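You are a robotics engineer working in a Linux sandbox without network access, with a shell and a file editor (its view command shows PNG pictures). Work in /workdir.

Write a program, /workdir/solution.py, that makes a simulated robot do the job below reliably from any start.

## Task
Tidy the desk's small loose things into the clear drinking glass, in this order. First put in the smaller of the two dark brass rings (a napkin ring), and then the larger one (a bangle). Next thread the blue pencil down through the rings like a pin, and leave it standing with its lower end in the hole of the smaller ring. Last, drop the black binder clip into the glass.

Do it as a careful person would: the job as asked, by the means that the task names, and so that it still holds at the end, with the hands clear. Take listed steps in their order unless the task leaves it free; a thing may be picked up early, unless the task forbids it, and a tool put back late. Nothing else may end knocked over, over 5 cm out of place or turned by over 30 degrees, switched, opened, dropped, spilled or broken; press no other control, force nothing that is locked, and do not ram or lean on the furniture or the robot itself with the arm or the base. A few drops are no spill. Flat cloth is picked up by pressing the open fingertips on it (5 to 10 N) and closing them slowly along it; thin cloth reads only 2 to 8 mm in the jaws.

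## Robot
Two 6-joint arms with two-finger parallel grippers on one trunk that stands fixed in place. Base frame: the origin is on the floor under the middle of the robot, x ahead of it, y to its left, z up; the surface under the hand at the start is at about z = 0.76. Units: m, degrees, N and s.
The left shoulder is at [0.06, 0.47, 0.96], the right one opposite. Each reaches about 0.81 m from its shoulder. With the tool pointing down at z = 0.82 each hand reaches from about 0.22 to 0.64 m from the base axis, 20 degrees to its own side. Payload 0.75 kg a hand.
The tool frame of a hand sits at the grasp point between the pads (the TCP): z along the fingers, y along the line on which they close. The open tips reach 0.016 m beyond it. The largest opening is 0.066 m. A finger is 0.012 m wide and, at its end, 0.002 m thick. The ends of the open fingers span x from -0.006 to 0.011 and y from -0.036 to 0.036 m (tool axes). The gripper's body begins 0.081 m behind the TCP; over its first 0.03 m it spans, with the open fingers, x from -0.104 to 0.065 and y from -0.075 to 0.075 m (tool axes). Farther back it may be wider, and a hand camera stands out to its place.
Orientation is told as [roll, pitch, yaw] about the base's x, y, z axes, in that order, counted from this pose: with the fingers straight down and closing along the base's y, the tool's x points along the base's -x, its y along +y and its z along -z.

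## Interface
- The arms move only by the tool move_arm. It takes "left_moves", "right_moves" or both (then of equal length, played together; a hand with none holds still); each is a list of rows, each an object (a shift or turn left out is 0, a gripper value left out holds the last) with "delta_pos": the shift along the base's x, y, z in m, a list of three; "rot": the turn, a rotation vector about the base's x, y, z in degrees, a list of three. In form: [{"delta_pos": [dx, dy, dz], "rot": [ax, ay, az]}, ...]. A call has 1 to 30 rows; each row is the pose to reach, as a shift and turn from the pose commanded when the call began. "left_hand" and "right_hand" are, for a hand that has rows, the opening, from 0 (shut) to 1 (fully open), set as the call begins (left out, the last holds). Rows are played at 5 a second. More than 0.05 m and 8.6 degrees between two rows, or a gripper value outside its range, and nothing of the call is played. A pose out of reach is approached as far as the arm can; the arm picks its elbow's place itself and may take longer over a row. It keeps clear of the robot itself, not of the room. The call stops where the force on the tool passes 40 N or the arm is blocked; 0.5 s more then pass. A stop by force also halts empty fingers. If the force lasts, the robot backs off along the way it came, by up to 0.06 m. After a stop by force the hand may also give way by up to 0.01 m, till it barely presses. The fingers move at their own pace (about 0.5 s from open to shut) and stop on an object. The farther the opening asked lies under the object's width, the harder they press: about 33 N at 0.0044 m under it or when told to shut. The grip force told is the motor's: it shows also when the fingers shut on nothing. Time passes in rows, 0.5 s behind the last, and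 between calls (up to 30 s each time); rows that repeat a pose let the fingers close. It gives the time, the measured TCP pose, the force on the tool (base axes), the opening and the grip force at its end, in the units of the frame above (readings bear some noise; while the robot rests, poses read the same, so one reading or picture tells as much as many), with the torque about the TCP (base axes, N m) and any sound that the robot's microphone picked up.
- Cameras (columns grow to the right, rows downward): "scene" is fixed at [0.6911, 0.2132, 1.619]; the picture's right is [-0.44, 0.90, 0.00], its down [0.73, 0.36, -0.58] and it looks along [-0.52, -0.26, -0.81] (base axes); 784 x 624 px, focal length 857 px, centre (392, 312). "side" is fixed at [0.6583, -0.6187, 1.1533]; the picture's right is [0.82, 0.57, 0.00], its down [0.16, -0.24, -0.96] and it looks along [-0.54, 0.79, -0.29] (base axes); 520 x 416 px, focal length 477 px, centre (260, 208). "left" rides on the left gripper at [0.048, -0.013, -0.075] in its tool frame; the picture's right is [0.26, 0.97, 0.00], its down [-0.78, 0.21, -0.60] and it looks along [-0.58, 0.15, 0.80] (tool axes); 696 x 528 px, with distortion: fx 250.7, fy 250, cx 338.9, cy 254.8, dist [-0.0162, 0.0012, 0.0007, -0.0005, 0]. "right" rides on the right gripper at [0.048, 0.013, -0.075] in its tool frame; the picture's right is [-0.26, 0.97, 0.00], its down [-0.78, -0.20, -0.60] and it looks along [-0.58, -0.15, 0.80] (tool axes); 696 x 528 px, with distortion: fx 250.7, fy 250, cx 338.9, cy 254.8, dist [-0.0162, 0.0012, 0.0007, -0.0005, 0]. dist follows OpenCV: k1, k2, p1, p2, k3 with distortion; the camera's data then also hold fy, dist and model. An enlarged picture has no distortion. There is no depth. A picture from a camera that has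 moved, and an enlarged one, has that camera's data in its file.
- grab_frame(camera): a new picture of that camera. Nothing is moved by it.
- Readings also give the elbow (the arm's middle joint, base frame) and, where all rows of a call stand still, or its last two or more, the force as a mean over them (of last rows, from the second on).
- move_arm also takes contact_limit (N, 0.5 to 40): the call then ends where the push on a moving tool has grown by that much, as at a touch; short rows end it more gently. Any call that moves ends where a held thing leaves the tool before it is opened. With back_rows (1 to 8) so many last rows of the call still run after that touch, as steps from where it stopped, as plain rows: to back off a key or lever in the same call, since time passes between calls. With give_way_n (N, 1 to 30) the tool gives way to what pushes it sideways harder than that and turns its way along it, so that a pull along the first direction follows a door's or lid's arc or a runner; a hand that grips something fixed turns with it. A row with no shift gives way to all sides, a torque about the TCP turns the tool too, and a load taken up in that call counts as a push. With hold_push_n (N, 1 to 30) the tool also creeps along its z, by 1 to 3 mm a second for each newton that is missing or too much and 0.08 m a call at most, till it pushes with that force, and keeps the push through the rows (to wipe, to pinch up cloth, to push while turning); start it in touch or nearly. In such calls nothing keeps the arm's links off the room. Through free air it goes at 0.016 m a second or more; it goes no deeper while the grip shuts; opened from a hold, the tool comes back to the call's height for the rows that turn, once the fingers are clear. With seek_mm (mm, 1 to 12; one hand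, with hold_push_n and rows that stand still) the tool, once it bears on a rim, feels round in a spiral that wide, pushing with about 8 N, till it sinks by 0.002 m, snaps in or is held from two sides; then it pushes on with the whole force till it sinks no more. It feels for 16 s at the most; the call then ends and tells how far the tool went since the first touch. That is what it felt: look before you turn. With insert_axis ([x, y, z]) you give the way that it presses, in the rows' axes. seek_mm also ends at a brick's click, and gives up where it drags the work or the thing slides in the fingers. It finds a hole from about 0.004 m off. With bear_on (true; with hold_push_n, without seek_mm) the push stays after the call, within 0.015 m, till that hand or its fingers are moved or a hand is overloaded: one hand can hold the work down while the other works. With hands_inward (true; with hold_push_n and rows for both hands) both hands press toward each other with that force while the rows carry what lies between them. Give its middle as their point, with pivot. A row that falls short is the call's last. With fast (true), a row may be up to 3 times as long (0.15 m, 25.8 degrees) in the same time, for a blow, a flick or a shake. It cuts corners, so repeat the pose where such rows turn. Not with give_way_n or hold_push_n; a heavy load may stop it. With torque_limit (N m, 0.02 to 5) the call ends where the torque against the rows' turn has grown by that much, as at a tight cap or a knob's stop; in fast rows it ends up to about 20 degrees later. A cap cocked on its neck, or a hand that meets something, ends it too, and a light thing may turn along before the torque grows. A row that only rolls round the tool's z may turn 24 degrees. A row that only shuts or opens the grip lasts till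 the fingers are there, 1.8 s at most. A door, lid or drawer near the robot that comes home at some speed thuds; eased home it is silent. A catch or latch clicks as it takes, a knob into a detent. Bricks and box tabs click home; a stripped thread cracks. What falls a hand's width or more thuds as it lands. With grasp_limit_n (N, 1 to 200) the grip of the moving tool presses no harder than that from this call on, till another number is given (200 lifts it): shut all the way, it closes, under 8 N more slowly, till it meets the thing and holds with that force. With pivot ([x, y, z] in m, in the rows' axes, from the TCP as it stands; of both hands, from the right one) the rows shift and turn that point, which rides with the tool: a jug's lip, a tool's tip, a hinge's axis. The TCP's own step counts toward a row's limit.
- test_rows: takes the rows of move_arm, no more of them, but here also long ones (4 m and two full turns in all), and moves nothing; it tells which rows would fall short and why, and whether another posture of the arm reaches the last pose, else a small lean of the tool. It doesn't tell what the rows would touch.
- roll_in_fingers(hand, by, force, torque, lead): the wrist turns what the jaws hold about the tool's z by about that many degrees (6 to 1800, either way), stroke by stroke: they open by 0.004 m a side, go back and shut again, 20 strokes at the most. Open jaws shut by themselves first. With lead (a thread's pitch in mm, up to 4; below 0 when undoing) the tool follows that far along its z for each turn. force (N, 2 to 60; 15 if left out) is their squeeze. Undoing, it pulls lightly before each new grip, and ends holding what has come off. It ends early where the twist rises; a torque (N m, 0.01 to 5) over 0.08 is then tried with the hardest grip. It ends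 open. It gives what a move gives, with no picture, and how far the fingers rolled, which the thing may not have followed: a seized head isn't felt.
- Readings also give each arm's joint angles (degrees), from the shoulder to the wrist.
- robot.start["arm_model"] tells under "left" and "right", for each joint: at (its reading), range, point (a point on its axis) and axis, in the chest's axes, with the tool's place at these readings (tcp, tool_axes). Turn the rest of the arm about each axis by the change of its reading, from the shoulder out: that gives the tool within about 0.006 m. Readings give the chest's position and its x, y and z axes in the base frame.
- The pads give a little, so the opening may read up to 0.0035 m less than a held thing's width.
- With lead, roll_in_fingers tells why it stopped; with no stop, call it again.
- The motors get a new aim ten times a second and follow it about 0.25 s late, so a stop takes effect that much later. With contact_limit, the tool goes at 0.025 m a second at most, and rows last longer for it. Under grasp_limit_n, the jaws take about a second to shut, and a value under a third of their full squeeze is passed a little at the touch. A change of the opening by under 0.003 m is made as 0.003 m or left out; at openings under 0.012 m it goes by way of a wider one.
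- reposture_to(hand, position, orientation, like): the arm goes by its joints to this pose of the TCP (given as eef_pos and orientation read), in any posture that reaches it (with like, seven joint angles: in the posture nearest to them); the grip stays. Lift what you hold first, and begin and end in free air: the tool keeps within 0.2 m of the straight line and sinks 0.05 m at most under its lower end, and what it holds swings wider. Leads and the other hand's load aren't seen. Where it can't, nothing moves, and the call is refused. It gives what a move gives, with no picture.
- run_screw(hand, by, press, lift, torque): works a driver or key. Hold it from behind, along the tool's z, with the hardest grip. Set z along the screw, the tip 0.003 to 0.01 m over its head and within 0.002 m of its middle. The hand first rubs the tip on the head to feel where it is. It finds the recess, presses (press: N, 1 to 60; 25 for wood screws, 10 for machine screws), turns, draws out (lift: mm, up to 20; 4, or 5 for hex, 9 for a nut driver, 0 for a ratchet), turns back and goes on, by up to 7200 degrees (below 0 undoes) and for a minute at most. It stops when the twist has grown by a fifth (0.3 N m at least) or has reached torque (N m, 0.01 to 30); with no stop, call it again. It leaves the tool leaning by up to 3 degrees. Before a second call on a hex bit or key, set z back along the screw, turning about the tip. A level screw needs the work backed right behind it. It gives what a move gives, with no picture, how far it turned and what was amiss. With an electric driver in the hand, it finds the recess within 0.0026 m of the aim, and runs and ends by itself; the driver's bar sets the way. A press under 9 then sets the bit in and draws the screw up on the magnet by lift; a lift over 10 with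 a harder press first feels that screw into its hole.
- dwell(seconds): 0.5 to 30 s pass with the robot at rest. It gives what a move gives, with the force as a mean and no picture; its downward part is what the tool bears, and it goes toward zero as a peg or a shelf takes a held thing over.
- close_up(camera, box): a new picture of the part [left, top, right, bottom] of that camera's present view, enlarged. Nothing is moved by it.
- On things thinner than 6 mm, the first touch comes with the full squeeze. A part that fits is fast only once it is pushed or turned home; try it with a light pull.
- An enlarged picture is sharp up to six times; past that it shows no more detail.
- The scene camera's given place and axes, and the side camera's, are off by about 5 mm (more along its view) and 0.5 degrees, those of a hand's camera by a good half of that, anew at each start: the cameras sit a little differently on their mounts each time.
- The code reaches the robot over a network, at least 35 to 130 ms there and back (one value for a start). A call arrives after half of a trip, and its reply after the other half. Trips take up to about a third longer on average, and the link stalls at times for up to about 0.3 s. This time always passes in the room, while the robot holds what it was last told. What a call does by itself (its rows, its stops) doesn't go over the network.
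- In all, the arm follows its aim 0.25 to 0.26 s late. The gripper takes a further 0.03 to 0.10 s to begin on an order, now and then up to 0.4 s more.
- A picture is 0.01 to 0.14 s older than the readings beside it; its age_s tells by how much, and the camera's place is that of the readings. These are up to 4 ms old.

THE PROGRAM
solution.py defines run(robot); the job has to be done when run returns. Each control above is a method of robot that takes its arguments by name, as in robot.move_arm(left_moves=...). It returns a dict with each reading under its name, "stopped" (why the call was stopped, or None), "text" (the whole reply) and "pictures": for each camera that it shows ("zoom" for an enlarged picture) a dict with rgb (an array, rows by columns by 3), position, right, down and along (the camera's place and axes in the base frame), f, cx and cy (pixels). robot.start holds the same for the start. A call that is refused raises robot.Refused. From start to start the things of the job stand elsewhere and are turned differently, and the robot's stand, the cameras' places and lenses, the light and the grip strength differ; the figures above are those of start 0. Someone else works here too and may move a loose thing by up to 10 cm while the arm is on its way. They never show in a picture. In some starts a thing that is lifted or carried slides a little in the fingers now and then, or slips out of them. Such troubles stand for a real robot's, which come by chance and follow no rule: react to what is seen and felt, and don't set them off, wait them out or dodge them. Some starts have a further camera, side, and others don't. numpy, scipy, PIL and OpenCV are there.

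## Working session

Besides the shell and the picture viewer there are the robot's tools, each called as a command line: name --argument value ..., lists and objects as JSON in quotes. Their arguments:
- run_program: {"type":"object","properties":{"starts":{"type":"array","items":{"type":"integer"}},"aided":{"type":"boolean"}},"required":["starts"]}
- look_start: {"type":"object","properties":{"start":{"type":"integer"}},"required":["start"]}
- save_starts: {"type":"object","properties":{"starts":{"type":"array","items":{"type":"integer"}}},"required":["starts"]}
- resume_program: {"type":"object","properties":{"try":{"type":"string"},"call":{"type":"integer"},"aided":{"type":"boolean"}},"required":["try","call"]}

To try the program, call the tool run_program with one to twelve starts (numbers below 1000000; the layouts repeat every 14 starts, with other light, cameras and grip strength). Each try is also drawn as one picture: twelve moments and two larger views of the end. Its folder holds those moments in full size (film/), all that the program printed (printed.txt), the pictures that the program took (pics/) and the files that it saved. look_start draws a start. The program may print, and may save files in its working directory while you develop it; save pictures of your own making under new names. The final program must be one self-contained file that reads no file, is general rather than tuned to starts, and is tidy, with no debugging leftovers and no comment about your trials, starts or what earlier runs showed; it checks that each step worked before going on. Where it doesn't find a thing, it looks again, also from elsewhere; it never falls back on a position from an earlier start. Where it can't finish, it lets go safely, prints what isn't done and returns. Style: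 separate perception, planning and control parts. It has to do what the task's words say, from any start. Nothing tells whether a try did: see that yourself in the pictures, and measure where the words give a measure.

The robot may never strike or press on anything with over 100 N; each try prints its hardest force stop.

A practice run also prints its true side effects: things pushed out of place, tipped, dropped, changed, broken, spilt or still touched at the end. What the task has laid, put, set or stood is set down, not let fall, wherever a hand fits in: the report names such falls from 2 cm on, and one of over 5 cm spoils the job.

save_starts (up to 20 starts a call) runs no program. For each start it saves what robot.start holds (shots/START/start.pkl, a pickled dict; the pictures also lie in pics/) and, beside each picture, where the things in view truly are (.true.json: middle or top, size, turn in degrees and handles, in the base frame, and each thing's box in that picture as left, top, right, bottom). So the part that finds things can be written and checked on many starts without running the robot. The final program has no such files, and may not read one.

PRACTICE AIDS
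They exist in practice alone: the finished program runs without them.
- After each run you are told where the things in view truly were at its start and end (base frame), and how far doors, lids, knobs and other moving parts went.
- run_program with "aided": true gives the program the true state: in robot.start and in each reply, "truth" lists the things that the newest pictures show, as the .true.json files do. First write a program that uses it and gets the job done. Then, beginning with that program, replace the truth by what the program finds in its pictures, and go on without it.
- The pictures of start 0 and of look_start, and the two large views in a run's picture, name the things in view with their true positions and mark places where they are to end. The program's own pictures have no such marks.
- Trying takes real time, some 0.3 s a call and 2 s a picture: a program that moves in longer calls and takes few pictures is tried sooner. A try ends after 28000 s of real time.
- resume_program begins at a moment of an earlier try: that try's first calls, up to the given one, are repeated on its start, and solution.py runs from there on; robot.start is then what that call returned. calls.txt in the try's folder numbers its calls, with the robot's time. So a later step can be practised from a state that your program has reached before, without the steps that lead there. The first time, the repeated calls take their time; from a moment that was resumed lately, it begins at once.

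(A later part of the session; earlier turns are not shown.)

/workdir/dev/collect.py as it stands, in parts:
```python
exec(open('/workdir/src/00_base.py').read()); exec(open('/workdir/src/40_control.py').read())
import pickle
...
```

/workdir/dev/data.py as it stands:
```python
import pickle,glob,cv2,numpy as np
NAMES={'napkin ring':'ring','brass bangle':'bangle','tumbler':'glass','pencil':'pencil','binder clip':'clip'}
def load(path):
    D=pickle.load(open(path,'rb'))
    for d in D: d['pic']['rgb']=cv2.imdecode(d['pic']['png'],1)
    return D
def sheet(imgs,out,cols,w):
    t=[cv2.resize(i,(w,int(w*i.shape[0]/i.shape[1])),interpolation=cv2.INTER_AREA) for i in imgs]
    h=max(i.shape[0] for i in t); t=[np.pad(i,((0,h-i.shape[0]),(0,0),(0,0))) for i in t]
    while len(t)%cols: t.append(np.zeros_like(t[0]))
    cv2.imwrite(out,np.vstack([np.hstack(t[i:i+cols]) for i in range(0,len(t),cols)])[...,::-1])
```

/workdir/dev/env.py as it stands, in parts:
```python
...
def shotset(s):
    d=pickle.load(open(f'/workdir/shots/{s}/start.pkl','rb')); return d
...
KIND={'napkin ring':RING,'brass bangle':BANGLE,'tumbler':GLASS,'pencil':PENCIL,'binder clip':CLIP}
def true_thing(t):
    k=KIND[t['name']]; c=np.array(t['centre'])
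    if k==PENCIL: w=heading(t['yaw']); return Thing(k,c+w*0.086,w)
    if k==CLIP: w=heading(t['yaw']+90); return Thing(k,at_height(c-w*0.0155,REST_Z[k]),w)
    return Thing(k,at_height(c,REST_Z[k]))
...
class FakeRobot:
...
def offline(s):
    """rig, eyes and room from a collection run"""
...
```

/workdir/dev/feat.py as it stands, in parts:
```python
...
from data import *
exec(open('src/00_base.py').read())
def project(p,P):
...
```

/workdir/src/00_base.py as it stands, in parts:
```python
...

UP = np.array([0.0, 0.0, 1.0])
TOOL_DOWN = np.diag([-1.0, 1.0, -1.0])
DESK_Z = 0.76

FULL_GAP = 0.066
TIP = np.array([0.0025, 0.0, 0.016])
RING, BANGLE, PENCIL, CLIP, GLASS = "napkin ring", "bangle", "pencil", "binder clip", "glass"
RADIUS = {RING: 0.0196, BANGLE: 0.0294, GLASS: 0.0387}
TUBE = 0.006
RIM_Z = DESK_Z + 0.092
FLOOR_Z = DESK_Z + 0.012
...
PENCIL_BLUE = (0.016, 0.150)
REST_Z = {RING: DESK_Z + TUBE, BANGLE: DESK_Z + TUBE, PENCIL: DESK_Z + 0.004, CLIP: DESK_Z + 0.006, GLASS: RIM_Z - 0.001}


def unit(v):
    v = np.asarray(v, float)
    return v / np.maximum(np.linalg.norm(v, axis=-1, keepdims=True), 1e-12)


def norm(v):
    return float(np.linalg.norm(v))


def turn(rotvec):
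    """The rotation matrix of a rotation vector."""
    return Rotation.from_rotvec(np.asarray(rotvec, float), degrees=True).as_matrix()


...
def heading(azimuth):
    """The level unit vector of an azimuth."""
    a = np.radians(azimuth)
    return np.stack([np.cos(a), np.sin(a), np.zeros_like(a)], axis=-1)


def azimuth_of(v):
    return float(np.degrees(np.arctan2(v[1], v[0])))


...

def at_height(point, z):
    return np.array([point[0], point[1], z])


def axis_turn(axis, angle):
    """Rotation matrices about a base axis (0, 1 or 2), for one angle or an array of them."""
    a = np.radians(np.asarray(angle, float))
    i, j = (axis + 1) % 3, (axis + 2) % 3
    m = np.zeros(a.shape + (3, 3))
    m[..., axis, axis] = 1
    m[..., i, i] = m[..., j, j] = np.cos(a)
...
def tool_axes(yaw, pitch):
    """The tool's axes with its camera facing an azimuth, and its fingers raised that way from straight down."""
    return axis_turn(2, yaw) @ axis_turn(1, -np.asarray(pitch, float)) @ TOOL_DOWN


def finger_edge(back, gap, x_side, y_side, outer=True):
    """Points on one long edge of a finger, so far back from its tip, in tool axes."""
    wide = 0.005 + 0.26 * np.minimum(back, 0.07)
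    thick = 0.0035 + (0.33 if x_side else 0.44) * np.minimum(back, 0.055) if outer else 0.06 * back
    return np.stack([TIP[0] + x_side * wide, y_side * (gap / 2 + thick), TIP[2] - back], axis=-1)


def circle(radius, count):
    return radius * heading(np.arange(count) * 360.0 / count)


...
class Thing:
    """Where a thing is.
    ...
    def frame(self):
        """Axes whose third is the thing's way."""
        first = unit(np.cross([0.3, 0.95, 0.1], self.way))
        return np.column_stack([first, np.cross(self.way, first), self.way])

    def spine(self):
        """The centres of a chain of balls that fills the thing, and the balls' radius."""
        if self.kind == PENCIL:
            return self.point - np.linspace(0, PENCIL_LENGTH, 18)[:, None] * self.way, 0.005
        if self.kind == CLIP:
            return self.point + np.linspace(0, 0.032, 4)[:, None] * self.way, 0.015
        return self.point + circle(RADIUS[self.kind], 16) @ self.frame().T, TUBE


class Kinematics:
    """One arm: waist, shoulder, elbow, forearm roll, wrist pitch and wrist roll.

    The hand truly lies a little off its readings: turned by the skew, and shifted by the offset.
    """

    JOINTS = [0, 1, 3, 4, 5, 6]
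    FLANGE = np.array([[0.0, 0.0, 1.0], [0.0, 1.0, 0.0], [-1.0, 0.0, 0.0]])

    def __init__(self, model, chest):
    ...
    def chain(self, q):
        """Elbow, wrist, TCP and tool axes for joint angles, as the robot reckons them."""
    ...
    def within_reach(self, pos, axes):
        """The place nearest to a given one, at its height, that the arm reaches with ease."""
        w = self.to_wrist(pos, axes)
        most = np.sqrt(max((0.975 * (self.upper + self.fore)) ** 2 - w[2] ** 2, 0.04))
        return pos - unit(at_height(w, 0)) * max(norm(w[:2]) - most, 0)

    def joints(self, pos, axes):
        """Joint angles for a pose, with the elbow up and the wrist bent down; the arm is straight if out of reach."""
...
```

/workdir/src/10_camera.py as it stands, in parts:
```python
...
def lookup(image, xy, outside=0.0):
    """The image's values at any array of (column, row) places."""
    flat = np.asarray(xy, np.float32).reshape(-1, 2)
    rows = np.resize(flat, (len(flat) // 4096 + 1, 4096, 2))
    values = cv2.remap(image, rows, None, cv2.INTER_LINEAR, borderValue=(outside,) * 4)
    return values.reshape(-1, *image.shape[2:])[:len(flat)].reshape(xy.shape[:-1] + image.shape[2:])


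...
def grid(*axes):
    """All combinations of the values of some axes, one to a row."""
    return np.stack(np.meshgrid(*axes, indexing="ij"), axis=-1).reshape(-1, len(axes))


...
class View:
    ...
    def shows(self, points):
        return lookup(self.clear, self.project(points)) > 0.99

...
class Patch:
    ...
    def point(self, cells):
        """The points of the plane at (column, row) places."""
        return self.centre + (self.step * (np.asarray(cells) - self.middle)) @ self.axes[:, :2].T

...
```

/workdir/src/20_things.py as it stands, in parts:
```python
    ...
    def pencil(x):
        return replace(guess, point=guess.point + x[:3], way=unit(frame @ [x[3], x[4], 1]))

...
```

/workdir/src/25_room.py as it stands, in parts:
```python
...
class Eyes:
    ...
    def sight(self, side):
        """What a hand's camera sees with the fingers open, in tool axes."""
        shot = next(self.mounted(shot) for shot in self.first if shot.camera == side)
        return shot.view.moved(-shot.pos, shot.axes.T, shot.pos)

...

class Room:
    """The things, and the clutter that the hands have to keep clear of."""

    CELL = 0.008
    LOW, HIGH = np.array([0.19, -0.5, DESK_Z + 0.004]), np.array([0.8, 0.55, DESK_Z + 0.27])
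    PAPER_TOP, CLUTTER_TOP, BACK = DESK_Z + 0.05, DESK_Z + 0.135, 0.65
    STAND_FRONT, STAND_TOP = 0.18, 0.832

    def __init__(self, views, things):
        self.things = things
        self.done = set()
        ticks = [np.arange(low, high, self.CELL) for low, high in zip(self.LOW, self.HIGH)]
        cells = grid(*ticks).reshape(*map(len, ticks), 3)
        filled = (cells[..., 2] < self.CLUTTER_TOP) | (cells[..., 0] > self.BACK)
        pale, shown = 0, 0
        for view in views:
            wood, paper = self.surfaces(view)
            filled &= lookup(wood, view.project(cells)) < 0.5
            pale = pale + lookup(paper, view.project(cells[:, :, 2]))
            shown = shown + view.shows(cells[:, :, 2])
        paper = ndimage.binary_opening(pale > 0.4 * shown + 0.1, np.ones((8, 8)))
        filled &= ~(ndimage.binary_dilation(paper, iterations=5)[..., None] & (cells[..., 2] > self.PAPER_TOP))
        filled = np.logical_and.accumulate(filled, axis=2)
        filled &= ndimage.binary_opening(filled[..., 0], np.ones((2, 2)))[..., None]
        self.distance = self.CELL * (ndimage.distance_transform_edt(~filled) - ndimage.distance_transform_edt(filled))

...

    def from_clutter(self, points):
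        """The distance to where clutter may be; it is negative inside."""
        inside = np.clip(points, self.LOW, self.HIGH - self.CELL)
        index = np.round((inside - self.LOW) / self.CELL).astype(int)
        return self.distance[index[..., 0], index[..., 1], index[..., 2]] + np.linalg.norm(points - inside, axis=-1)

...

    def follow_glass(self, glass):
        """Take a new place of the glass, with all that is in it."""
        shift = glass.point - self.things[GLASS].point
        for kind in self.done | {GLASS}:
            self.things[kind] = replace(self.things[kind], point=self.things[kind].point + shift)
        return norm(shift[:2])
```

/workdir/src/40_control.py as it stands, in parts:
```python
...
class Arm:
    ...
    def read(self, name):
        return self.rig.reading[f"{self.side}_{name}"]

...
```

```bash
cd /workdir; python - <<'E'
import re
p='src/00_base.py'; s=open(p).read()
s=s.replace('''        return self.point + circle(RADIUS[self.kind], 16) @ self.frame().T, TUBE
''','''        return self.point + circle(RADIUS[self.kind], 16) @ self.frame().T, TUBE

    def distance(self, points):
        """How far some points are from the thing's surface."""
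        centres, radius = self.spine()
        along = (points - self.point) @ self.way
        out = np.linalg.norm(points - self.point - along[..., None] * self.way, axis=-1)
        if self.kind in RADIUS:
            return np.hypot(out - RADIUS[self.kind], along) - radius
        ends = (centres - self.point) @ self.way
        return np.hypot(out, along - np.clip(along, ends.min(), ends.max())) - radius
''')
s=s.replace('''        most = np.sqrt(max((0.975 * (self.upper + self.fore)) ** 2 - w[2] ** 2, 0.04))
        return pos - unit(at_height(w, 0)) * max(norm(w[:2]) - most, 0)
''','''        most = np.sqrt(np.maximum((0.985 * (self.upper + self.fore)) ** 2 - w[..., 2] ** 2, 0.04))
        return pos - unit(w * LEVEL) * np.maximum(np.hypot(w[..., 0], w[..., 1]) - most, 0)[..., None]
''')
s=s.replace('''UP = np.array([0.0, 0.0, 1.0])
''','''UP = np.array([0.0, 0.0, 1.0])
LEVEL = np.array([1.0, 1.0, 0.0])
''')
s=s.replace('''def at_height(point, z):
    return np.array([point[0], point[1], z])
''','''def at_height(point, z):
    return point * LEVEL + np.multiply.outer(z, UP)


def aimed(axes, way, wanted):
    """Tool axes, turned as little as need be for a direction in them to lie along a direction in the room."""
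    now = axes @ way
    angle = np.degrees(np.arccos(np.clip(now @ wanted, -1, 1)))
    return turn(unit(np.cross(now, wanted)) * angle[..., None]) @ axes
''')
s=s.replace("PENCIL: DESK_Z + 0.004, CLIP: DESK_Z + 0.006, GLASS: RIM_Z - 0.001}","PENCIL: DESK_Z + 0.004, CLIP: DESK_Z + 0.006,\n          GLASS: RIM_Z - 0.001}")
open(p,'w').write(s)
p='src/25_room.py'; s=open(p).read()
a=s.index('    def from_clutter'); b=s.index('    def follow_glass')
s=s[:a]+'''    def from_clutter(self, points, skip=None):
        """The distance to where clutter may be and to the things on the desk; it is negative inside."""
        inside = np.clip(points, self.LOW, self.HIGH - self.CELL)
        index = np.round((inside - self.LOW) / self.CELL).astype(int)
        distance = self.distance[index[..., 0], index[..., 1], index[..., 2]] + np.linalg.norm(points - inside, axis=-1)
        loose = [thing for kind, thing in self.things.items() if kind not in self.inside | {GLASS, skip}]
        return np.min([distance - self.CELL, self.back - points[..., 0]] + [t.distance(points) for t in loose], axis=0)

    def from_glass(self, points, hollow=False):
        """The distance to the glass with all that is in it; to its wall and each thing, if it is taken as hollow."""
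        out = np.linalg.norm((points - self.things[GLASS].point)[..., :2], axis=-1) - 0.038
        over = points[..., 2] - RIM_Z
        if hollow:
            distance = np.hypot(out - 0.055 * np.minimum(over, 0), np.maximum(over, 0)) - 0.002
        else:
            distance = from_corner(out, over) - 0.002
        return np.min([distance] + [self.things[kind].distance(points) for kind in self.inside - {RING}], axis=0)

    def from_stand(self, points):
        return from_corner(points[..., 0] - self.STAND_FRONT, points[..., 2] - self.STAND_TOP)

'''+s[b:]
s=s.replace('self.done = set()','self.inside = set()\n        self.back = max(thing.spine()[0][:, 0].max() for thing in things.values()) + 0.12').replace('self.done | {GLASS}','self.inside | {GLASS}')
s=s.replace('''class Room:''','''def from_corner(out, over):
    """The distance to a block, from how far out of its side and how far over its top a point is."""
    return np.where((out > 0) & (over > 0), np.hypot(out, over), np.maximum(out, over))


class Room:''')
open(p,'w').write(s)
E
cat > src/30_plan.py <<'E'


# ======================================================================================
# Planning
# ======================================================================================

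# Rings are taken from inside their holes, so the fingers open to hold them and shut to let them go.
FREE_GAP = {RING: 0.0, BANGLE: 0.014, PENCIL: 0.028, CLIP: 0.05}
HELD_GAP = {RING: 0.016, BANGLE: 0.036, PENCIL: 0.007, CLIP: 0.031}
SQUEEZE_GAP = {RING: 0.03, BANGLE: 0.05, PENCIL: 0.0, CLIP: 0.0}
DROP_GAP = 0.039

HIGH_LOOK, LOW_LOOK = 0.11, 0.05
YAWS = np.arange(0.0, 360.0, 10.0)

GRIPPER_BODY = np.vstack([
    grid([-0.02, 0.02], np.linspace(-0.075, 0.075, 11), [-0.072]),
    grid([-0.04, 0.0, 0.04], np.linspace(-0.075, 0.075, 7), [-0.098]),
    grid([0.045, 0.068], np.linspace(-0.035, 0.035, 5), [-0.068, -0.1]),
    [[x, y, z] for y in (-0.03, -0.01, 0.01, 0.03)
     for x, z in ((-0.065, -0.088), (-0.085, -0.095), (-0.106, -0.103), (-0.1, -0.15), (-0.06, -0.15))],
    *[circle(0.035, 8) - back * UP for back in (0.13, 0.17, 0.21)]])


def gripper_points(gap):
    """Points on the gripper's surface in tool axes: first its body, then its fingers."""
    back = np.r_[np.arange(0, 0.06, 0.005), 0.07, 0.08]
    return np.vstack([GRIPPER_BODY] + [finger_edge(back, gap, x, y) for x in (-1, 0, 1) for y in (-1, 1)])


def in_room(points, pos, axes):
    """Points given in tool axes, in the room for one pose or many."""
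    return pos[..., None, :] + points @ np.swapaxes(axes, -1, -2)


def strain(kin, pos, axes):
    """How near some poses are to the end of an arm's reach, its joints' stops and a straight wrist."""
    q, stretch = kin.joints(pos, axes), kin.stretch(pos, axes)
    spare = np.minimum(q - kin.limits[:, 0], kin.limits[:, 1] - q).min(axis=-1)
    cost = sum(np.maximum(excess, 0) ** 2 for excess in ((stretch - 0.93) / 0.035, (30 - spare) / 15, (40 - q[..., 4]) / 12))
    return np.where((stretch < 0.985) & (spare > 6) & (q[..., 4] > 20), cost, np.inf)


def in_rows(kin, path):
    """Thin out a fine path of joint angles to steps that one row of a move can take."""
    pos, axes = kin.pose(path)
    turns = Rotation.from_matrix(axes[1:] @ np.swapaxes(axes[:-1], 1, 2)).magnitude()
    steps = np.maximum(np.linalg.norm(np.diff(pos, axis=0), axis=1) / 0.025, np.degrees(turns) / 5)
    run = np.r_[0, np.cumsum(steps + 1e-6)]
    marks = np.linspace(0, run[-1], int(run[-1]) + 2)[1:]
    return np.column_stack([np.interp(marks, run, joint) for joint in path.T])


@dataclass
class Grip:
    """A way to take a thing off the desk, with the fingertips standing on the desk.

    The pitch is the tool's. The thing's way lies so many degrees round from the tool's yaw,
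    and the fingers take it so far back from its point.
    """
    kind: str
    pitch: float
    round: float = 0.0
    back: float = 0.0

    def hold(self):
        """The thing in tool axes."""
        lean = np.radians(abs(self.pitch))
        over_tip = (REST_Z[self.kind] - DESK_Z - 0.0058 * np.sin(lean)) / np.cos(lean)
        way = (UP if self.kind in RADIUS else heading(self.round)) @ tool_axes(0, self.pitch)
        return Thing(self.kind, TIP - over_tip * UP + self.back * way, way)

    def pose(self, point, yaw):
        axes = tool_axes(yaw, self.pitch)
        return point - axes @ self.hold().point, axes

    def yaw_for(self, thing, otherwise):
        return otherwise if self.kind in RADIUS else azimuth_of(thing.way) - self.round

    def clip_points(self):
        """Points on a held clip's surface, in tool axes."""
        body = np.vstack([CLIP_BODY * [1, share, 1] for share in (1, 0.6, 0.2)])
        wire = np.column_stack([CLIP_WIRE, np.full(len(CLIP_WIRE), -0.002)])
        wire = np.vstack([wire, (wire[1:] + wire[:-1]) / 2])
        return self.hold().point + np.vstack([body, wire]) @ axis_turn(2, self.round).T @ tool_axes(0, self.pitch)


GRIPS = {
    RING: [Grip(RING, pitch) for pitch in range(-30, 31, 5)],
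    BANGLE: [Grip(BANGLE, pitch) for pitch in range(-30, 31, 5)],
    PENCIL: [Grip(PENCIL, side * lean, 90 - 90 * side, back)
             for side in (1, -1) for lean in (0, 10, 20, 30, 38) for back in (0.1, 0.12, 0.14)],
    CLIP: [Grip(CLIP, pitch, round, 0.001) for round in (0, 180) for pitch in (-38, -30, -20, -10, 0, 10, 20, 30, 38)],
}


@dataclass
class Pose:
    """A pose of a hand, and what it costs in effort and risk."""
    pos: np.ndarray = None
    axes: np.ndarray = None
    cost: float = np.inf


@dataclass
class Pick:
    """Which arm takes a thing and how; and where it sets it down, if it can't bring it into the glass that way."""
    arm: object = None
    grip: Grip = None
    yaw: float = 0.0
    cost: float = np.inf
    relay: Pose = None


def cheapest(options):
    return min(options, key=lambda option: option.cost)


class Planner:
    """Chooses grips, poses and ways for the arms."""

    def __init__(self, rig, room):
        self.rig, self.room = rig, room
        self.failed = []

    def other_arm(self, arm, also=()):
        """A tree of points on the other arm, as it stands and at some further poses of its hand."""
        other = self.rig.other(arm)
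        elbow, wrist = other.kin.chain(other.q)[:2]
        fore = np.linspace(wrist, elbow, 10)[:, None] + 0.035 * np.vstack([np.eye(3), -np.eye(3)])
        hands = [in_room(gripper_points(other.gap), *pose) for pose in [(other.pos, other.axes), *also]]
        return cKDTree(np.vstack([fore.reshape(-1, 3), *hands]))

    def room_for(self, arm, pos, axes, points, skip=None, hollow=False, also=()):
        """For some poses: the room that is left to what must not be touched, and to what had better not be."""
        placed = in_room(points, pos, axes)
        body = placed[:, :len(GRIPPER_BODY)]
        fore = np.linspace(*arm.kin.chain(arm.kin.joints(pos, axes))[:2], 6, axis=1)
        other = self.other_arm(arm, also)
        firm = [self.room.from_glass(placed, hollow), self.room.from_stand(placed), body[..., 2] - DESK_Z - 0.004,
                other.query(placed[:, ::3], distance_upper_bound=0.08)[0] - 0.025,
                self.room.from_glass(fore) - 0.04, other.query(fore, distance_upper_bound=0.12)[0] - 0.065]
        return np.min([gaps.min(axis=1) for gaps in firm], axis=0), self.room.from_clutter(placed, skip).min(axis=1)

    def cost(self, arm, pos, axes, gap, base=0.0, margin=0.005, **how):
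        """The cost of some poses on top of a base; it is infinite for those that can't be taken."""
        cost = base + strain(arm.kin, pos, axes)
        free = np.isfinite(cost)
        if free.any():
            firm, loose = self.room_for(arm, pos[free], axes[free], gripper_points(gap), **how)
            cost[free] += np.where(firm > 0, 10 * np.exp(-np.abs(firm) / margin), np.inf)
            cost[free] += 6 * np.exp(-np.maximum(loose, -0.012) / 0.008)
        return cost

    # ---- Taking things off the desk

    def desk_cost(self, arm, grip, points, yaws):
        """The cost of having the fingers on the desk at a thing, and of looking at it on the way there."""
        pos, axes = grip.pose(points, yaws)
        gap = max(FREE_GAP[grip.kind], HELD_GAP[grip.kind])
        cost = self.cost(arm, pos, axes, gap, (grip.pitch / 35) ** 2, skip=grip.kind)
        for back in (LOW_LOOK, HIGH_LOOK):
            lookout = arm.kin.within_reach(pos - back * axes[..., 2], axes) - 0.002 * unit(pos - arm.kin.shoulder)
            cost = np.maximum(cost, 0.5 * self.cost(arm, lookout, axes, gap, 0 * np.minimum(cost, 1e9) + np.where(np.isfinite(cost), 0, np.inf), skip=grip.kind))
        return cost

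    def pick(self, kind):
        """The best way to take a thing to the glass, or else to a place from which it can be taken there."""
        thing = self.room.things[kind]
        picks, releases = [], []
        for arm in self.rig.arms.values():
            for grip in GRIPS[kind]:
                yaws = np.atleast_1d(grip.yaw_for(thing, YAWS))
                cost = self.desk_cost(arm, grip, thing.point, yaws)
                for tried in self.failed:
                    if tried.arm is arm and tried.grip.kind == kind:
                        apart = (yaws - tried.yaw + 180) % 360 - 180
                        cost = cost + 3 * np.exp(-(apart / 30) ** 2 - ((grip.pitch - tried.grip.pitch) / 15) ** 2)
                picks.append(Pick(arm, grip, yaws[np.argmin(cost)], cost.min()))
                releases.append(self.release(arm, grip).cost)
        direct = cheapest(replace(pick, cost=pick.cost + release) for pick, release in zip(picks, releases))
        if direct.cost < min(releases) + self.RELAY_COST + 2:
            return direct
        return cheapest([direct, self.relay(kind, picks, releases)])

    RELAY_COST = 6.0

    def relay(self, kind, picks, releases):
        """The best pick that only moves a thing to a free place on the desk."""
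        room = self.room
        places = at_height(grid(np.arange(0.26, 0.56, 0.04), np.arange(-0.24, 0.25, 0.04), [0]), REST_Z[kind])
        rows = grid(np.arange(len(places)), np.arange(0, 360, 30))
        points, turns = places[rows[:, 0]], rows[:, 1]
        shape = Thing(kind, np.zeros(3), UP if kind in RADIUS else heading(0)).spine()[0]
        spines = in_room(shape, points, axis_turn(2, turns))
        space = np.min([room.from_clutter(spines, kind), room.from_glass(spines) - 0.01, spines[..., 0] - 0.215], axis=(0, 2))
        points, turns = points[space > 0.025], turns[space > 0.025]
        onward = np.full(len(points), np.inf)
        for index in np.argsort(releases)[:10]:
            arm, grip = picks[index].arm, picks[index].grip
            onward = np.minimum(onward, releases[index] + self.desk_cost(arm, grip, points, turns - grip.round))
        if kind in RADIUS:
            onward = np.array([onward[(points == point).all(axis=1)].min() for point in points])
        best = np.argsort(onward)[:120]
        options = [Pick()]
        for pick in sorted(picks, key=lambda pick: pick.cost)[:10 if len(best) else 0]:
            yaws = turns[best] - pick.grip.round
            cost = onward[best] + self.desk_cost(pick.arm, pick.grip, points[best], yaws)
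            chosen = np.argmin(cost)
            options.append(replace(pick, cost=pick.cost + cost[chosen] + self.RELAY_COST,
                                   relay=Pose(*pick.grip.pose(points[best][chosen], yaws[chosen]))))
        return cheapest(options)

    # ---- Letting things go in the glass

    def release(self, arm, grip):
        """The best pose in which to let go of a thing in the glass."""
        ways = {RING: self.ring_releases, BANGLE: self.bangle_releases,
                PENCIL: self.pencil_releases, CLIP: self.clip_releases}
        pos, axes, cost = ways[grip.kind](arm, grip)
        best = np.argmin(cost)
        return Pose(pos[best], axes[best], cost[best])

    def lowered(self, arm, grip, yaw, pitch, point, gap, base):
        """Poses that bring a held thing straight down to some points in the glass, and their cost."""
        axes = tool_axes(yaw, pitch)
        pos = point - axes @ grip.hold().point
        base = base + 0.3 * strain(arm.kin, at_height(pos, pos[:, 2] + 0.03) - 0.01 * axes[..., 2], axes)
        return pos, axes, self.cost(arm, pos, axes, gap, base, margin=0.002, skip=grip.kind, hollow=True)

    def ring_releases(self, arm, grip):
        """The napkin ring goes in level, and as deep as the fingers fit."""
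        yaw, tilt, z = grid(YAWS, [-10, 0, 10], RIM_Z - np.array([0.04, 0.035, 0.03])).T
        base = (tilt / 8) ** 2 + (z - RIM_Z + 0.04) / 0.006
        return self.lowered(arm, grip, yaw, grip.pitch + tilt, at_height(self.room.things[GLASS].point, z), HELD_GAP[RING], base)

    def bangle_releases(self, arm, grip):
        """The bangle is as wide as the glass, and passes its mouth only at a slant."""
        yaw, tilt, z = grid(YAWS, [-30, 30], RIM_Z + np.array([-0.012, -0.006, 0.0, 0.005])).T
        base = (z - RIM_Z + 0.012) / 0.005
        return self.lowered(arm, grip, yaw, grip.pitch + tilt, at_height(self.room.things[GLASS].point, z), HELD_GAP[BANGLE], base)

    def pencil_releases(self, arm, grip):
        """The pencil goes in upright, down to the glass's floor."""
        axes = tool_axes(YAWS, grip.pitch + (90 if grip.round else -90))
        pos = at_height(self.room.things[GLASS].point, FLOOR_Z) - axes @ grip.hold().point
        base = 0.5 * strain(arm.kin, pos + 0.115 * UP, axes) + ((grip.back - 0.115) / 0.03) ** 2
        return pos, axes, self.cost(arm, pos, axes, FREE_GAP[PENCIL], base, margin=0.008, skip=PENCIL)

    def clip_releases(self, arm, grip):
        """The clip is dropped where it falls farthest before it meets the bangle or the pencil."""
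        glass = self.room.things[GLASS].point
        yaw, pitch = grid(YAWS, np.arange(-40, 41, 10)).T
        shifts = grid(np.arange(-4, 5) * 0.003, np.arange(-4, 5) * 0.003, [0])
        points = (grip.clip_points() - grip.hold().point) @ np.swapaxes(tool_axes(yaw, pitch), 1, 2)
        cells = (points[:, None] + shifts[:, None])[..., 1::-1] / 0.001 + 60
        landings = (lookup(self.room.relief(), cells, RIM_Z) - points[:, None, :, 2:]).max(axis=2)
        best = np.argmin(landings.mean(axis=-1), axis=1)
        landing = landings[np.arange(len(best)), best]
        index, rise = grid(np.arange(len(best)), [-0.006, 0.002, 0.012]).T
        index = index.astype(int)
        z = np.maximum(RIM_Z + rise, landing[index].max(axis=1))
        base = (landing[index].mean(axis=1) - 0.81) / 0.005 + (z - RIM_Z) / 0.01
        return self.lowered(arm, grip, yaw[index], pitch[index], at_height(glass + shifts[best[index]], z), DROP_GAP, base)

    # ---- Looking and travelling

    def viewpoint(self, arm, sight, marks, elevations, unlike=(), also=()):
        """A pose from which a hand's camera sees some marks, from another side than some cameras do."""
        target = marks.mean(axis=0)
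        azimuth, elevation, distance, lift, aside = grid(np.arange(0, 360, 15), elevations, [0.17, 0.22, 0.28],
                                                         [12, 28, 44], [-25, 0, 25]).T
        eyes = target + distance[:, None] * tool_axes(azimuth, 90 - elevation)[..., 2] * -1
        axes = tool_axes(azimuth + aside, 90 - elevation - lift)
        pos = eyes - axes @ sight.position
        missed = 1 - sight.shows((marks - pos[:, None]) @ axes).mean(axis=1)
        base = np.where(missed < 0.4, 15 * missed, np.inf) + (distance - 0.17) / 0.06 + (aside / 35) ** 2
        for eye in unlike:
            base = base + 5 * (heading(azimuth) @ unit((target - eye) * LEVEL)) ** 2
        cost = self.cost(arm, pos, axes, FULL_GAP, base, margin=0.015, also=also)
        best = np.argsort(cost)[:200]
        rays = np.linspace(marks, eyes[best, None], 14)[1:]
        hidden = (self.other_arm(arm, also).query(rays, distance_upper_bound=0.012)[0] < 0.012).any(axis=0)
        cost[best] += 15 * hidden.mean(axis=1)
        best = best[np.argmin(cost[best])]
        return Pose(pos[best], axes[best], cost[best])

    def route(self, arm, pos, axes, gap, load=None):
        """Rows of joint angles to a pose: up as far as need be, across by the joints, and down."""
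        kin = arm.kin
        points = np.vstack([gripper_points(max(gap, arm.gap))] + ([load.spine()[0]] if load else []))
        routes = []
        for height in (0.0, 0.88, 0.92, 0.96, 1.0, 1.05, 1.1):
            rise, sink = (kin.joints(kin.within_reach(at_height(p, np.linspace(p[2], max(p[2], height), 20)), a), a)
                          for p, a in (kin.pose(arm.q), (pos, axes)))
            cross = np.linspace(rise[-1], sink[-1], 60)
            at, turned = kin.pose(cross)
            over_desk = in_room(points, at, turned)[..., 2].min(axis=1) - DESK_Z
            space = np.min([over_desk, *self.room_for(arm, at, turned, points, load and load.kind)])
            routes.append((space, np.vstack([arm.q, rise, cross, sink[::-1]])))
            if space > 0.025:
                break
        space, path = max(routes, key=lambda route: route[0])
        return in_rows(kin, path) if space > 0 else None
E
python - <<'E'
p='/workdir/src/25_room.py'; s=open(p).read()
s=s.replace('''    def follow_glass''','''    def relief(self):
        """The heights at which something that falls into the glass is stopped, for a narrow and a wide margin.

        It is a map of 1 mm cells, with the glass's axis in the middle.
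        """
        steps = np.arange(-60, 61) * 0.001
        places = grid(steps, steps).reshape(len(steps), len(steps), 2)
        layers = []
        for margin in (0.0005, 0.003):
            top = np.where(np.linalg.norm(places, axis=-1) > 0.035 - margin, RIM_Z + margin, FLOOR_Z + 2 * TUBE)
            for kind in self.inside - {RING}:
                centres, radius = self.things[kind].spine()
                centres = np.vstack([centres, centres[:1]]) if kind in RADIUS else centres
                for centre in np.linspace(centres[:-1], centres[1:], 5).reshape(-1, 3):
                    bulge = (radius + margin) ** 2 - ((places + (self.things[GLASS].point - centre)[:2]) ** 2).sum(-1)
                    top = np.where(bulge > 0, np.maximum(top, centre[2] + np.sqrt(np.abs(bulge))), top)
            layers.append(top)
        return np.stack(layers, axis=-1).astype(np.float32)

    def follow_glass''')
open(p,'w').write(s)
p='/workdir/src/40_control.py'; s=open(p).read()
s=s.rstrip()+'''

    def other(self, arm):
        return next(other for other in self.arms.values() if other is not arm)
'''
open(p,'w').write(s)
p='/workdir/src/30_plan.py'; s=open(p).read()
a=s.index("        for back in (LOW_LOOK, HIGH_LOOK):"); b=s.index("    def pick(self, kind)")
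s=s[:a]+'''        barred = np.where(np.isfinite(cost), 0, np.inf)
        for back in (LOW_LOOK, HIGH_LOOK):
            lookout = arm.kin.within_reach(pos - back * axes[..., 2], axes)
            cost = np.maximum(cost, 0.5 * self.cost(arm, lookout, axes, gap, barred, skip=grip.kind))
        return cost

'''+s[b:]
s=s.replace("(stretch < 0.985)","(stretch < 0.986)")
open(p,'w').write(s)
E
cat > dev/mkrooms.py <<'E'
exec(open('/workdir/dev/env.py').read())
out={}
for s in range(14,21):
    rig,eyes,room,T=offline(s); out[s]=dict(distance=room.distance,sight={a:(lambda v:(v.__dict__))(eyes.sight(a)) for a in rig.arms})
pickle.dump(out,open('/workdir/dev/rooms.pkl','wb'))
E
time python dev/mkrooms.py
```

```text
Traceback (most recent call last):
  File "/workdir/dev/mkrooms.py", line 4, in <module>
    rig,eyes,room,T=offline(s); out[s]=dict(distance=room.distance,sight={a:(lambda v:(v.__dict__))(eyes.sight(a)) for a in rig.arms})
                    ~~~~~~~^^^
  File "<string>", line 34, in offline
  File "/workdir/src/25_room.py", line 110, in calibrate
    errors, places = register(sightings, self.mounts)
                     ~~~~~~~~^^^^^^^^^^^^^^^^^^^^^^^^
  File "/workdir/src/25_room.py", line 55, in register
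    return unpack(least_squares(misfit, np.zeros(doubts.size + rough.size), loss="soft_l1").x)
                  ~~~~~~~~~~~~~^^^^^^^^^^^^^^^^^^^^^^^^^^^^^^^^^^^^^^^^^^^^^^^^^^^^^^^^^^^^
  File "/workdir/src/25_room.py", line 43, in misfit
    errors, places = unpack(x)
                     ~~~~~~^^^
  File "/workdir/src/25_room.py", line 40, in unpack
    {kind: at_height(place, REST_Z[kind]) for kind, place in zip(kinds, places)})
           ~~~~~~~~~^^^^^^^^^^^^^^^^^^^^^
  File "/workdir/src/00_base.py", line 74, in at_height
    return point * LEVEL + np.multiply.outer(z, UP)
           ~~~~~~^~~~~~~
ValueError: operands could not be broadcast together with shapes (2,) (3,) 

real	0m16.044s
user	0m13.259s
sys	0m0.997s
```

```bash
cd /workdir; sed -i 's/{kind: at_height(place, REST_Z\[kind\]) for kind, place in zip(kinds, places)}/{kind: np.append(place, REST_Z[kind]) for kind, place in zip(kinds, places)}/' src/25_room.py
cat > dev/tp.py <<'E'
exec(open('/workdir/dev/env.py').read())
import json
def truths(s):
    T={}
    for f in sorted(glob.glob(f'/workdir/shots/{s}/pics/*.true.json')):
        for t in json.load(open(f))['things']: T[t['name']+('' if t['name'] in KIND else str(np.round(t['centre'],2)))]=t
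    return T
def fake(s):
    T=truths(s); st=shotset(s); rig=Rig(FakeRobot(st))
    things={k:true_thing(T[n]) for n,k in KIND.items()}
    room=Room.__new__(Room); room.things=things; room.inside=set(); room.back=max(t.spine()[0][:,0].max() for t in things.values())+0.12
    ticks=[np.arange(l,h,room.CELL) for l,h in zip(room.LOW,room.HIGH)]; cells=grid(*ticks).reshape(*map(len,ticks),3)
    filled=np.zeros(cells.shape[:3],bool)
    off=np.array([0.1,0,0])*(s in(5,7,13))
    T0=truths(0);T1=truths(4)
    for t in list(T0.values())+list(T1.values()):
        if t['name'] in KIND or 'size' not in t or t['name'].startswith('monit'): continue
        c=np.array(t['centre'])+off; rel=(cells-c)@axis_turn(2,t['yaw'])
        m=(abs(rel[...,0])<t['size'][0]/2)&(abs(rel[...,1])<t['size'][1]/2)
        if t['name'] in('balm jar','vitamin bottle','lid'): m=np.hypot(rel[...,0],rel[...,1])<t['size'][0]/2
        filled|=m&(cells[...,2]<t['foot_top_z'][1]+0.005)
    room.distance=room.CELL*(ndimage.distance_transform_edt(~filled)-ndimage.distance_transform_edt(filled))
    for side,a in rig.arms.items():
        q=a.kin.joints(np.array([0.30,0.42*np.sign(a.kin.shoulder[1]),1.06]),TOOL_DOWN); setq(a,q)
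    return rig,room,Planner(rig,room)
def setq(a,q):
    r=a.rig.reading; j=np.zeros(7); j[a.kin.JOINTS]=q*a.kin.signs; r[a.side+'_joint angles']=j
    p,R=a.kin.chain(q)[2:]; r[a.side+'_eef_pos']=p; r[a.side+'_orientation']=Rotation.from_matrix(R@TOOL_DOWN.T).as_euler('xyz',degrees=True)
def yp(axes):
    yaw=azimuth_of(axes[:,1])-90; return round(yaw%360),round(float(np.degrees(np.arctan2(axes[:,2]@heading(yaw),-axes[2,2]))))
if __name__=='__main__':
  for s in map(int,sys.argv[1:]):
    rig,room,P=fake(s)
    for kind in (RING,BANGLE,PENCIL,CLIP):
        for n in range(3):
            t0=time.time(); p=P.pick(kind); dt=time.time()-t0
            if not np.isfinite(p.cost): print(s,kind,'NONE'); break
            g=p.grip; txt=f'{s} {kind[:6]} {p.arm.side[0]} yaw {p.yaw%360:.0f} p {g.pitch} r{g.round} b{g.back} cost {p.cost:.1f} [{dt:.1f}s]'
            if p.relay:
                room.things[kind]=g.hold().placed(p.relay.pos,p.relay.axes); print(txt,'RELAY',room.things[kind].point.round(2),round(azimuth_of(room.things[kind].way)))
            else:
                r=P.release(p.arm,g); th=g.hold().placed(r.pos,r.axes); print(txt,'rel',yp(r.axes),f'z {th.point[2]:.3f} c {r.cost:.1f}'); break
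        G=room.things[GLASS].point
        if kind==RING: room.things[kind]=Thing(kind,at_height(G,0.778))
        if kind==BANGLE: room.things[kind]=Thing(kind,at_height(G,0.834),th.way); high=-unit(th.way*LEVEL)
        if kind==PENCIL: tip=at_height(G-0.008*high,FLOOR_Z); room.things[kind]=Thing(kind,tip,unit(tip-at_height(G+0.0155*high,0.849)))
        room.inside.add(kind)
E
(python dev/tp.py 0 1 2 3 4 5 6 > /tmp/a.txt 2>&1 &  python dev/tp.py 7 8 9 10 11 12 13 > /tmp/b.txt 2>&1; wait); cat /tmp/a.txt /tmp/b.txt
```

```text
0 napkin l yaw 180 p -5 r0.0 b0.0 cost 2.8 [0.6s] rel (160, -5) z 0.822 c 2.6
0 bangle r yaw 340 p -20 r0.0 b0.0 cost 1.2 [0.4s] rel (60, 10) z 0.840 c 0.8
0 pencil l yaw 253 p 0 r180 b0.12 cost 2.6 [0.2s] rel (350, 90) z 0.772 c 0.6
0 binder r yaw 284 p -38 r180 b0.001 cost 33.4 [9.1s] rel (90, 40) z 0.854 c 4.5
1 napkin l yaw 180 p 0 r0.0 b0.0 cost 2.5 [0.7s] rel (160, 0) z 0.812 c 1.3
1 bangle l yaw 90 p -25 r0.0 b0.0 cost 2.3 [0.6s] rel (260, 5) z 0.840 c 0.4
1 pencil l yaw 1 p -10 r180 b0.12 cost 27.2 [0.6s] rel (250, 80) z 0.772 c 0.3
1 binder r yaw 266 p -20 r0 b0.001 cost 4.5 [9.3s] rel (80, 30) z 0.854 c 4.1
2 napkin l yaw 160 p 0 r0.0 b0.0 cost 1.8 [0.6s] rel (160, 0) z 0.812 c 1.7
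2 bangle r yaw 150 p -5 r0.0 b0.0 cost 3.5 [0.4s] rel (60, 25) z 0.846 c 2.4
2 pencil l yaw 177 p 20 r0 b0.14 cost 35.7 [0.5s] rel (170, -70) z 0.772 c 0.7
2 binder r yaw 116 p 20 r180 b0.001 cost 34.9 [8.5s] rel (270, -40) z 0.864 c 6.5
3 napkin l yaw 130 p -20 r0.0 b0.0 cost 6.9 [0.6s] rel (90, -10) z 0.822 c 4.7
3 bangle r yaw 270 p -5 r0.0 b0.0 cost 3.0 [0.5s] rel (60, 25) z 0.846 c 2.5
3 pencil l yaw 76 p 0 r180 b0.12 cost 0.7 [0.3s] rel (0, 90) z 0.772 c 0.5
3 binder l yaw 284 p 38 r0 b0.001 cost 41.2 [8.9s] rel (210, -40) z 0.854 c 4.4
4 napkin l yaw 100 p -20 r0.0 b0.0 cost 7.5 [0.5s] rel (260, -10) z 0.822 c 4.7
4 bangle r yaw 280 p -10 r0.0 b0.0 cost 2.8 [0.4s] rel (60, 20) z 0.846 c 2.3
4 pencil l yaw 174 p 30 r0 b0.14 cost 29.6 [0.4s] rel (90, -60) z 0.772 c 0.7
4 binder l yaw 270 p 38 r0 b0.001 cost 12.0 [8.9s] rel (240, -40) z 0.854 c 4.1
5 napkin r yaw 70 p 10 r0.0 b0.0 cost 4.2 [0.4s] rel (50, 10) z 0.822 c 4.1
5 bangle r yaw 170 p -15 r0.0 b0.0 cost 28.5 [1.0s] rel (50, 15) z 0.840 c 1.4
5 pencil l yaw 330 p 10 r0 b0.12 cost 0.4 [0.3s] rel (160, -80) z 0.772 c 0.3
5 binder clip NONE
6 napkin r yaw 0 p -10 r0.0 b0.0 cost 6.4 [0.6s] rel (260, -10) z 0.822 c 6.3
6 bangle r yaw 190 p -10 r0.0 b0.0 cost 2.1 [0.5s] rel (60, 20) z 0.846 c 2.0
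6 pencil l yaw 98 p 0 r180 b0.12 cost 2.0 [0.2s] rel (10, 90) z 0.772 c 0.6
6 binder r yaw 93 p 38 r0 b0.001 cost 6.2 [9.0s] rel (210, -40) z 0.854 c 4.4
7 napkin r yaw 140 p 0 r0.0 b0.0 cost 1.6 [0.6s] rel (200, 0) z 0.812 c 1.4
7 bangle r yaw 250 p -20 r0.0 b0.0 cost 1.8 [0.4s] rel (50, 10) z 0.840 c 0.7
7 pencil NONE
7 binder r yaw 39 p 30 r0 b0.001 cost 15.1 [9.5s] rel (200, -40) z 0.864 c 7.1
8 napkin l yaw 180 p 0 r0.0 b0.0 cost 2.3 [0.6s] rel (180, 0) z 0.812 c 1.5
8 bangle l yaw 130 p -30 r0.0 b0.0 cost 2.5 [0.4s] rel (170, 0) z 0.840 c 0.4
8 pencil l yaw 275 p 0 r180 b0.12 cost 1.0 [0.3s] rel (0, 90) z 0.772 c 0.6
8 binder r yaw 116 p 10 r0 b0.001 cost 14.8 [9.3s] RELAY [0.3  0.   0.77] 60
8 binder l yaw 240 p 20 r180 b0.001 cost 4.2 [7.9s] rel (170, -30) z 0.854 c 3.8
9 napkin l yaw 100 p -5 r0.0 b0.0 cost 3.3 [0.7s] rel (70, -5) z 0.822 c 2.2
9 bangle r yaw 130 p -20 r0.0 b0.0 cost 1.5 [0.5s] rel (70, 10) z 0.840 c 1.2
9 pencil l yaw 356 p -10 r180 b0.12 cost 27.3 [0.5s] rel (230, 80) z 0.772 c 0.3
9 binder r yaw 12 p 38 r0 b0.001 cost 7.3 [9.9s] rel (290, -40) z 0.864 c 4.9
10 napkin l yaw 180 p 0 r0.0 b0.0 cost 1.5 [0.5s] rel (100, 0) z 0.812 c 1.5
10 bangle r yaw 80 p 0 r0.0 b0.0 cost 3.1 [0.4s] rel (60, 30) z 0.852 c 3.1
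10 pencil l yaw 168 p 0 r180 b0.12 cost 0.6 [0.2s] rel (0, 90) z 0.772 c 0.6
10 binder r yaw 67 p 30 r0 b0.001 cost 8.4 [8.1s] rel (210, -40) z 0.864 c 6.1
11 napkin l yaw 170 p 0 r0.0 b0.0 cost 2.0 [0.6s] rel (290, 0) z 0.812 c 1.3
11 bangle r yaw 260 p -10 r0.0 b0.0 cost 2.1 [0.4s] rel (70, 20) z 0.846 c 2.0
11 pencil NONE
11 binder r yaw 47 p 10 r0 b0.001 cost 8.8 [10.2s] rel (30, 40) z 0.864 c 7.6
12 napkin l yaw 130 p -10 r0.0 b0.0 cost 4.7 [0.9s] rel (60, 0) z 0.812 c 2.5
12 bangle r yaw 190 p -5 r0.0 b0.0 cost 2.4 [0.4s] rel (60, 25) z 0.846 c 2.4
12 pencil l yaw 85 p 10 r0 b0.14 cost 2.1 [0.2s] rel (100, -80) z 0.772 c 0.7
12 binder l yaw 172 p 10 r180 b0.001 cost 6.9 [8.9s] rel (70, -40) z 0.854 c 4.6
13 napkin r yaw 290 p -5 r0.0 b0.0 cost 2.9 [0.6s] rel (210, -5) z 0.822 c 2.9
13 bangle r yaw 40 p 20 r0.0 b0.0 cost 1.6 [0.4s] rel (210, -10) z 0.840 c 0.9
13 pencil l yaw 91 p 0 r180 b0.12 cost 0.5 [0.2s] rel (350, 90) z 0.772 c 0.5
13 binder clip NONE
```

```bash
cd /workdir; cat > /tmp/d.py <<'E'
__name__='x'
exec(open('/workdir/dev/tp.py').read())
rig,room,P=fake(1)
h=(room.distance<0).sum(2)*room.CELL; im=cv2.applyColorMap(np.clip(h/0.16*255,0,255).astype(np.uint8),cv2.COLORMAP_JET); cv2.imwrite('v/a.png',cv2.resize(im[::-1,::-1],None,fx=4,fy=4,interpolation=0))
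for t in truths(4).values(): print(t['name'],t['centre'],t.get('size'),t.get('yaw'),t.get('foot_top_z'))
L=rig.arms['left']; g=Grip(PENCIL,-10,180,0.12); th=room.things[PENCIL]
pos,axes=g.pose(th.point,g.yaw_for(th,0)); pts=in_room(gripper_points(0.028),pos,axes); d=room.from_clutter(pts,PENCIL); print(d.min(),pts[d.argmin()])
E
python /tmp/d.py
```

```text
napkin ring [0.333, -0.12, 0.766] [0.057, 0.057, 0.017] -119.0 [0.758, 0.774]
tumbler [0.33, 0.1, 0.806] [0.08, 0.078, 0.092] -90.0 [0.76, 0.852]
brass bangle [0.37, -0.009, 0.766] [0.077, 0.077, 0.017] -115.0 [0.758, 0.774]
pencil [0.314, 0.17, 0.764] [0.172, 0.008, 0.008] 174.0 [0.76, 0.768]
binder clip [0.472, -0.007, 0.768] [0.032, 0.053, 0.017] 180.0 [0.76, 0.777]
letter [0.41, -0.345, 0.787] None None None
stapled manual [0.425, -0.31, 0.763] [0.2, 0.25, 0.006] -82.0 [0.76, 0.766]
lid [0.575, 0.13, 0.844] [0.044, 0.044, 0.014] -90.0 [0.837, 0.851]
lid [0.54, 0.07, 0.799] [0.038, 0.038, 0.014] -90.0 [0.792, 0.806]
usb stick [0.54, -0.1, 0.764] [0.058, 0.018, 0.009] -20.0 [0.76, 0.769]
monitor [0.7, -0.115, 0.975] [0.51, 0.2, 0.43] -88.0 [0.76, 1.19]
vitamin bottle [0.575, 0.13, 0.804] [0.048, 0.048, 0.088] -90.0 [0.76, 0.848]
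balm jar [0.54, 0.07, 0.781] [0.04, 0.04, 0.043] -90.0 [0.76, 0.803]
keyboard [0.445, -0.425, 0.778] [0.45, 0.16, 0.024] -52.0 [0.766, 0.79]
lid [0.67, 0.19, 0.879] [0.049, 0.049, 0.014] -90.0 [0.872, 0.886]
file folder [0.55, 0.402, 0.798] [0.298, 0.232, 0.009] 58.0 [0.794, 0.803]
-0.048 [0.4142 0.2539 0.7648]
```

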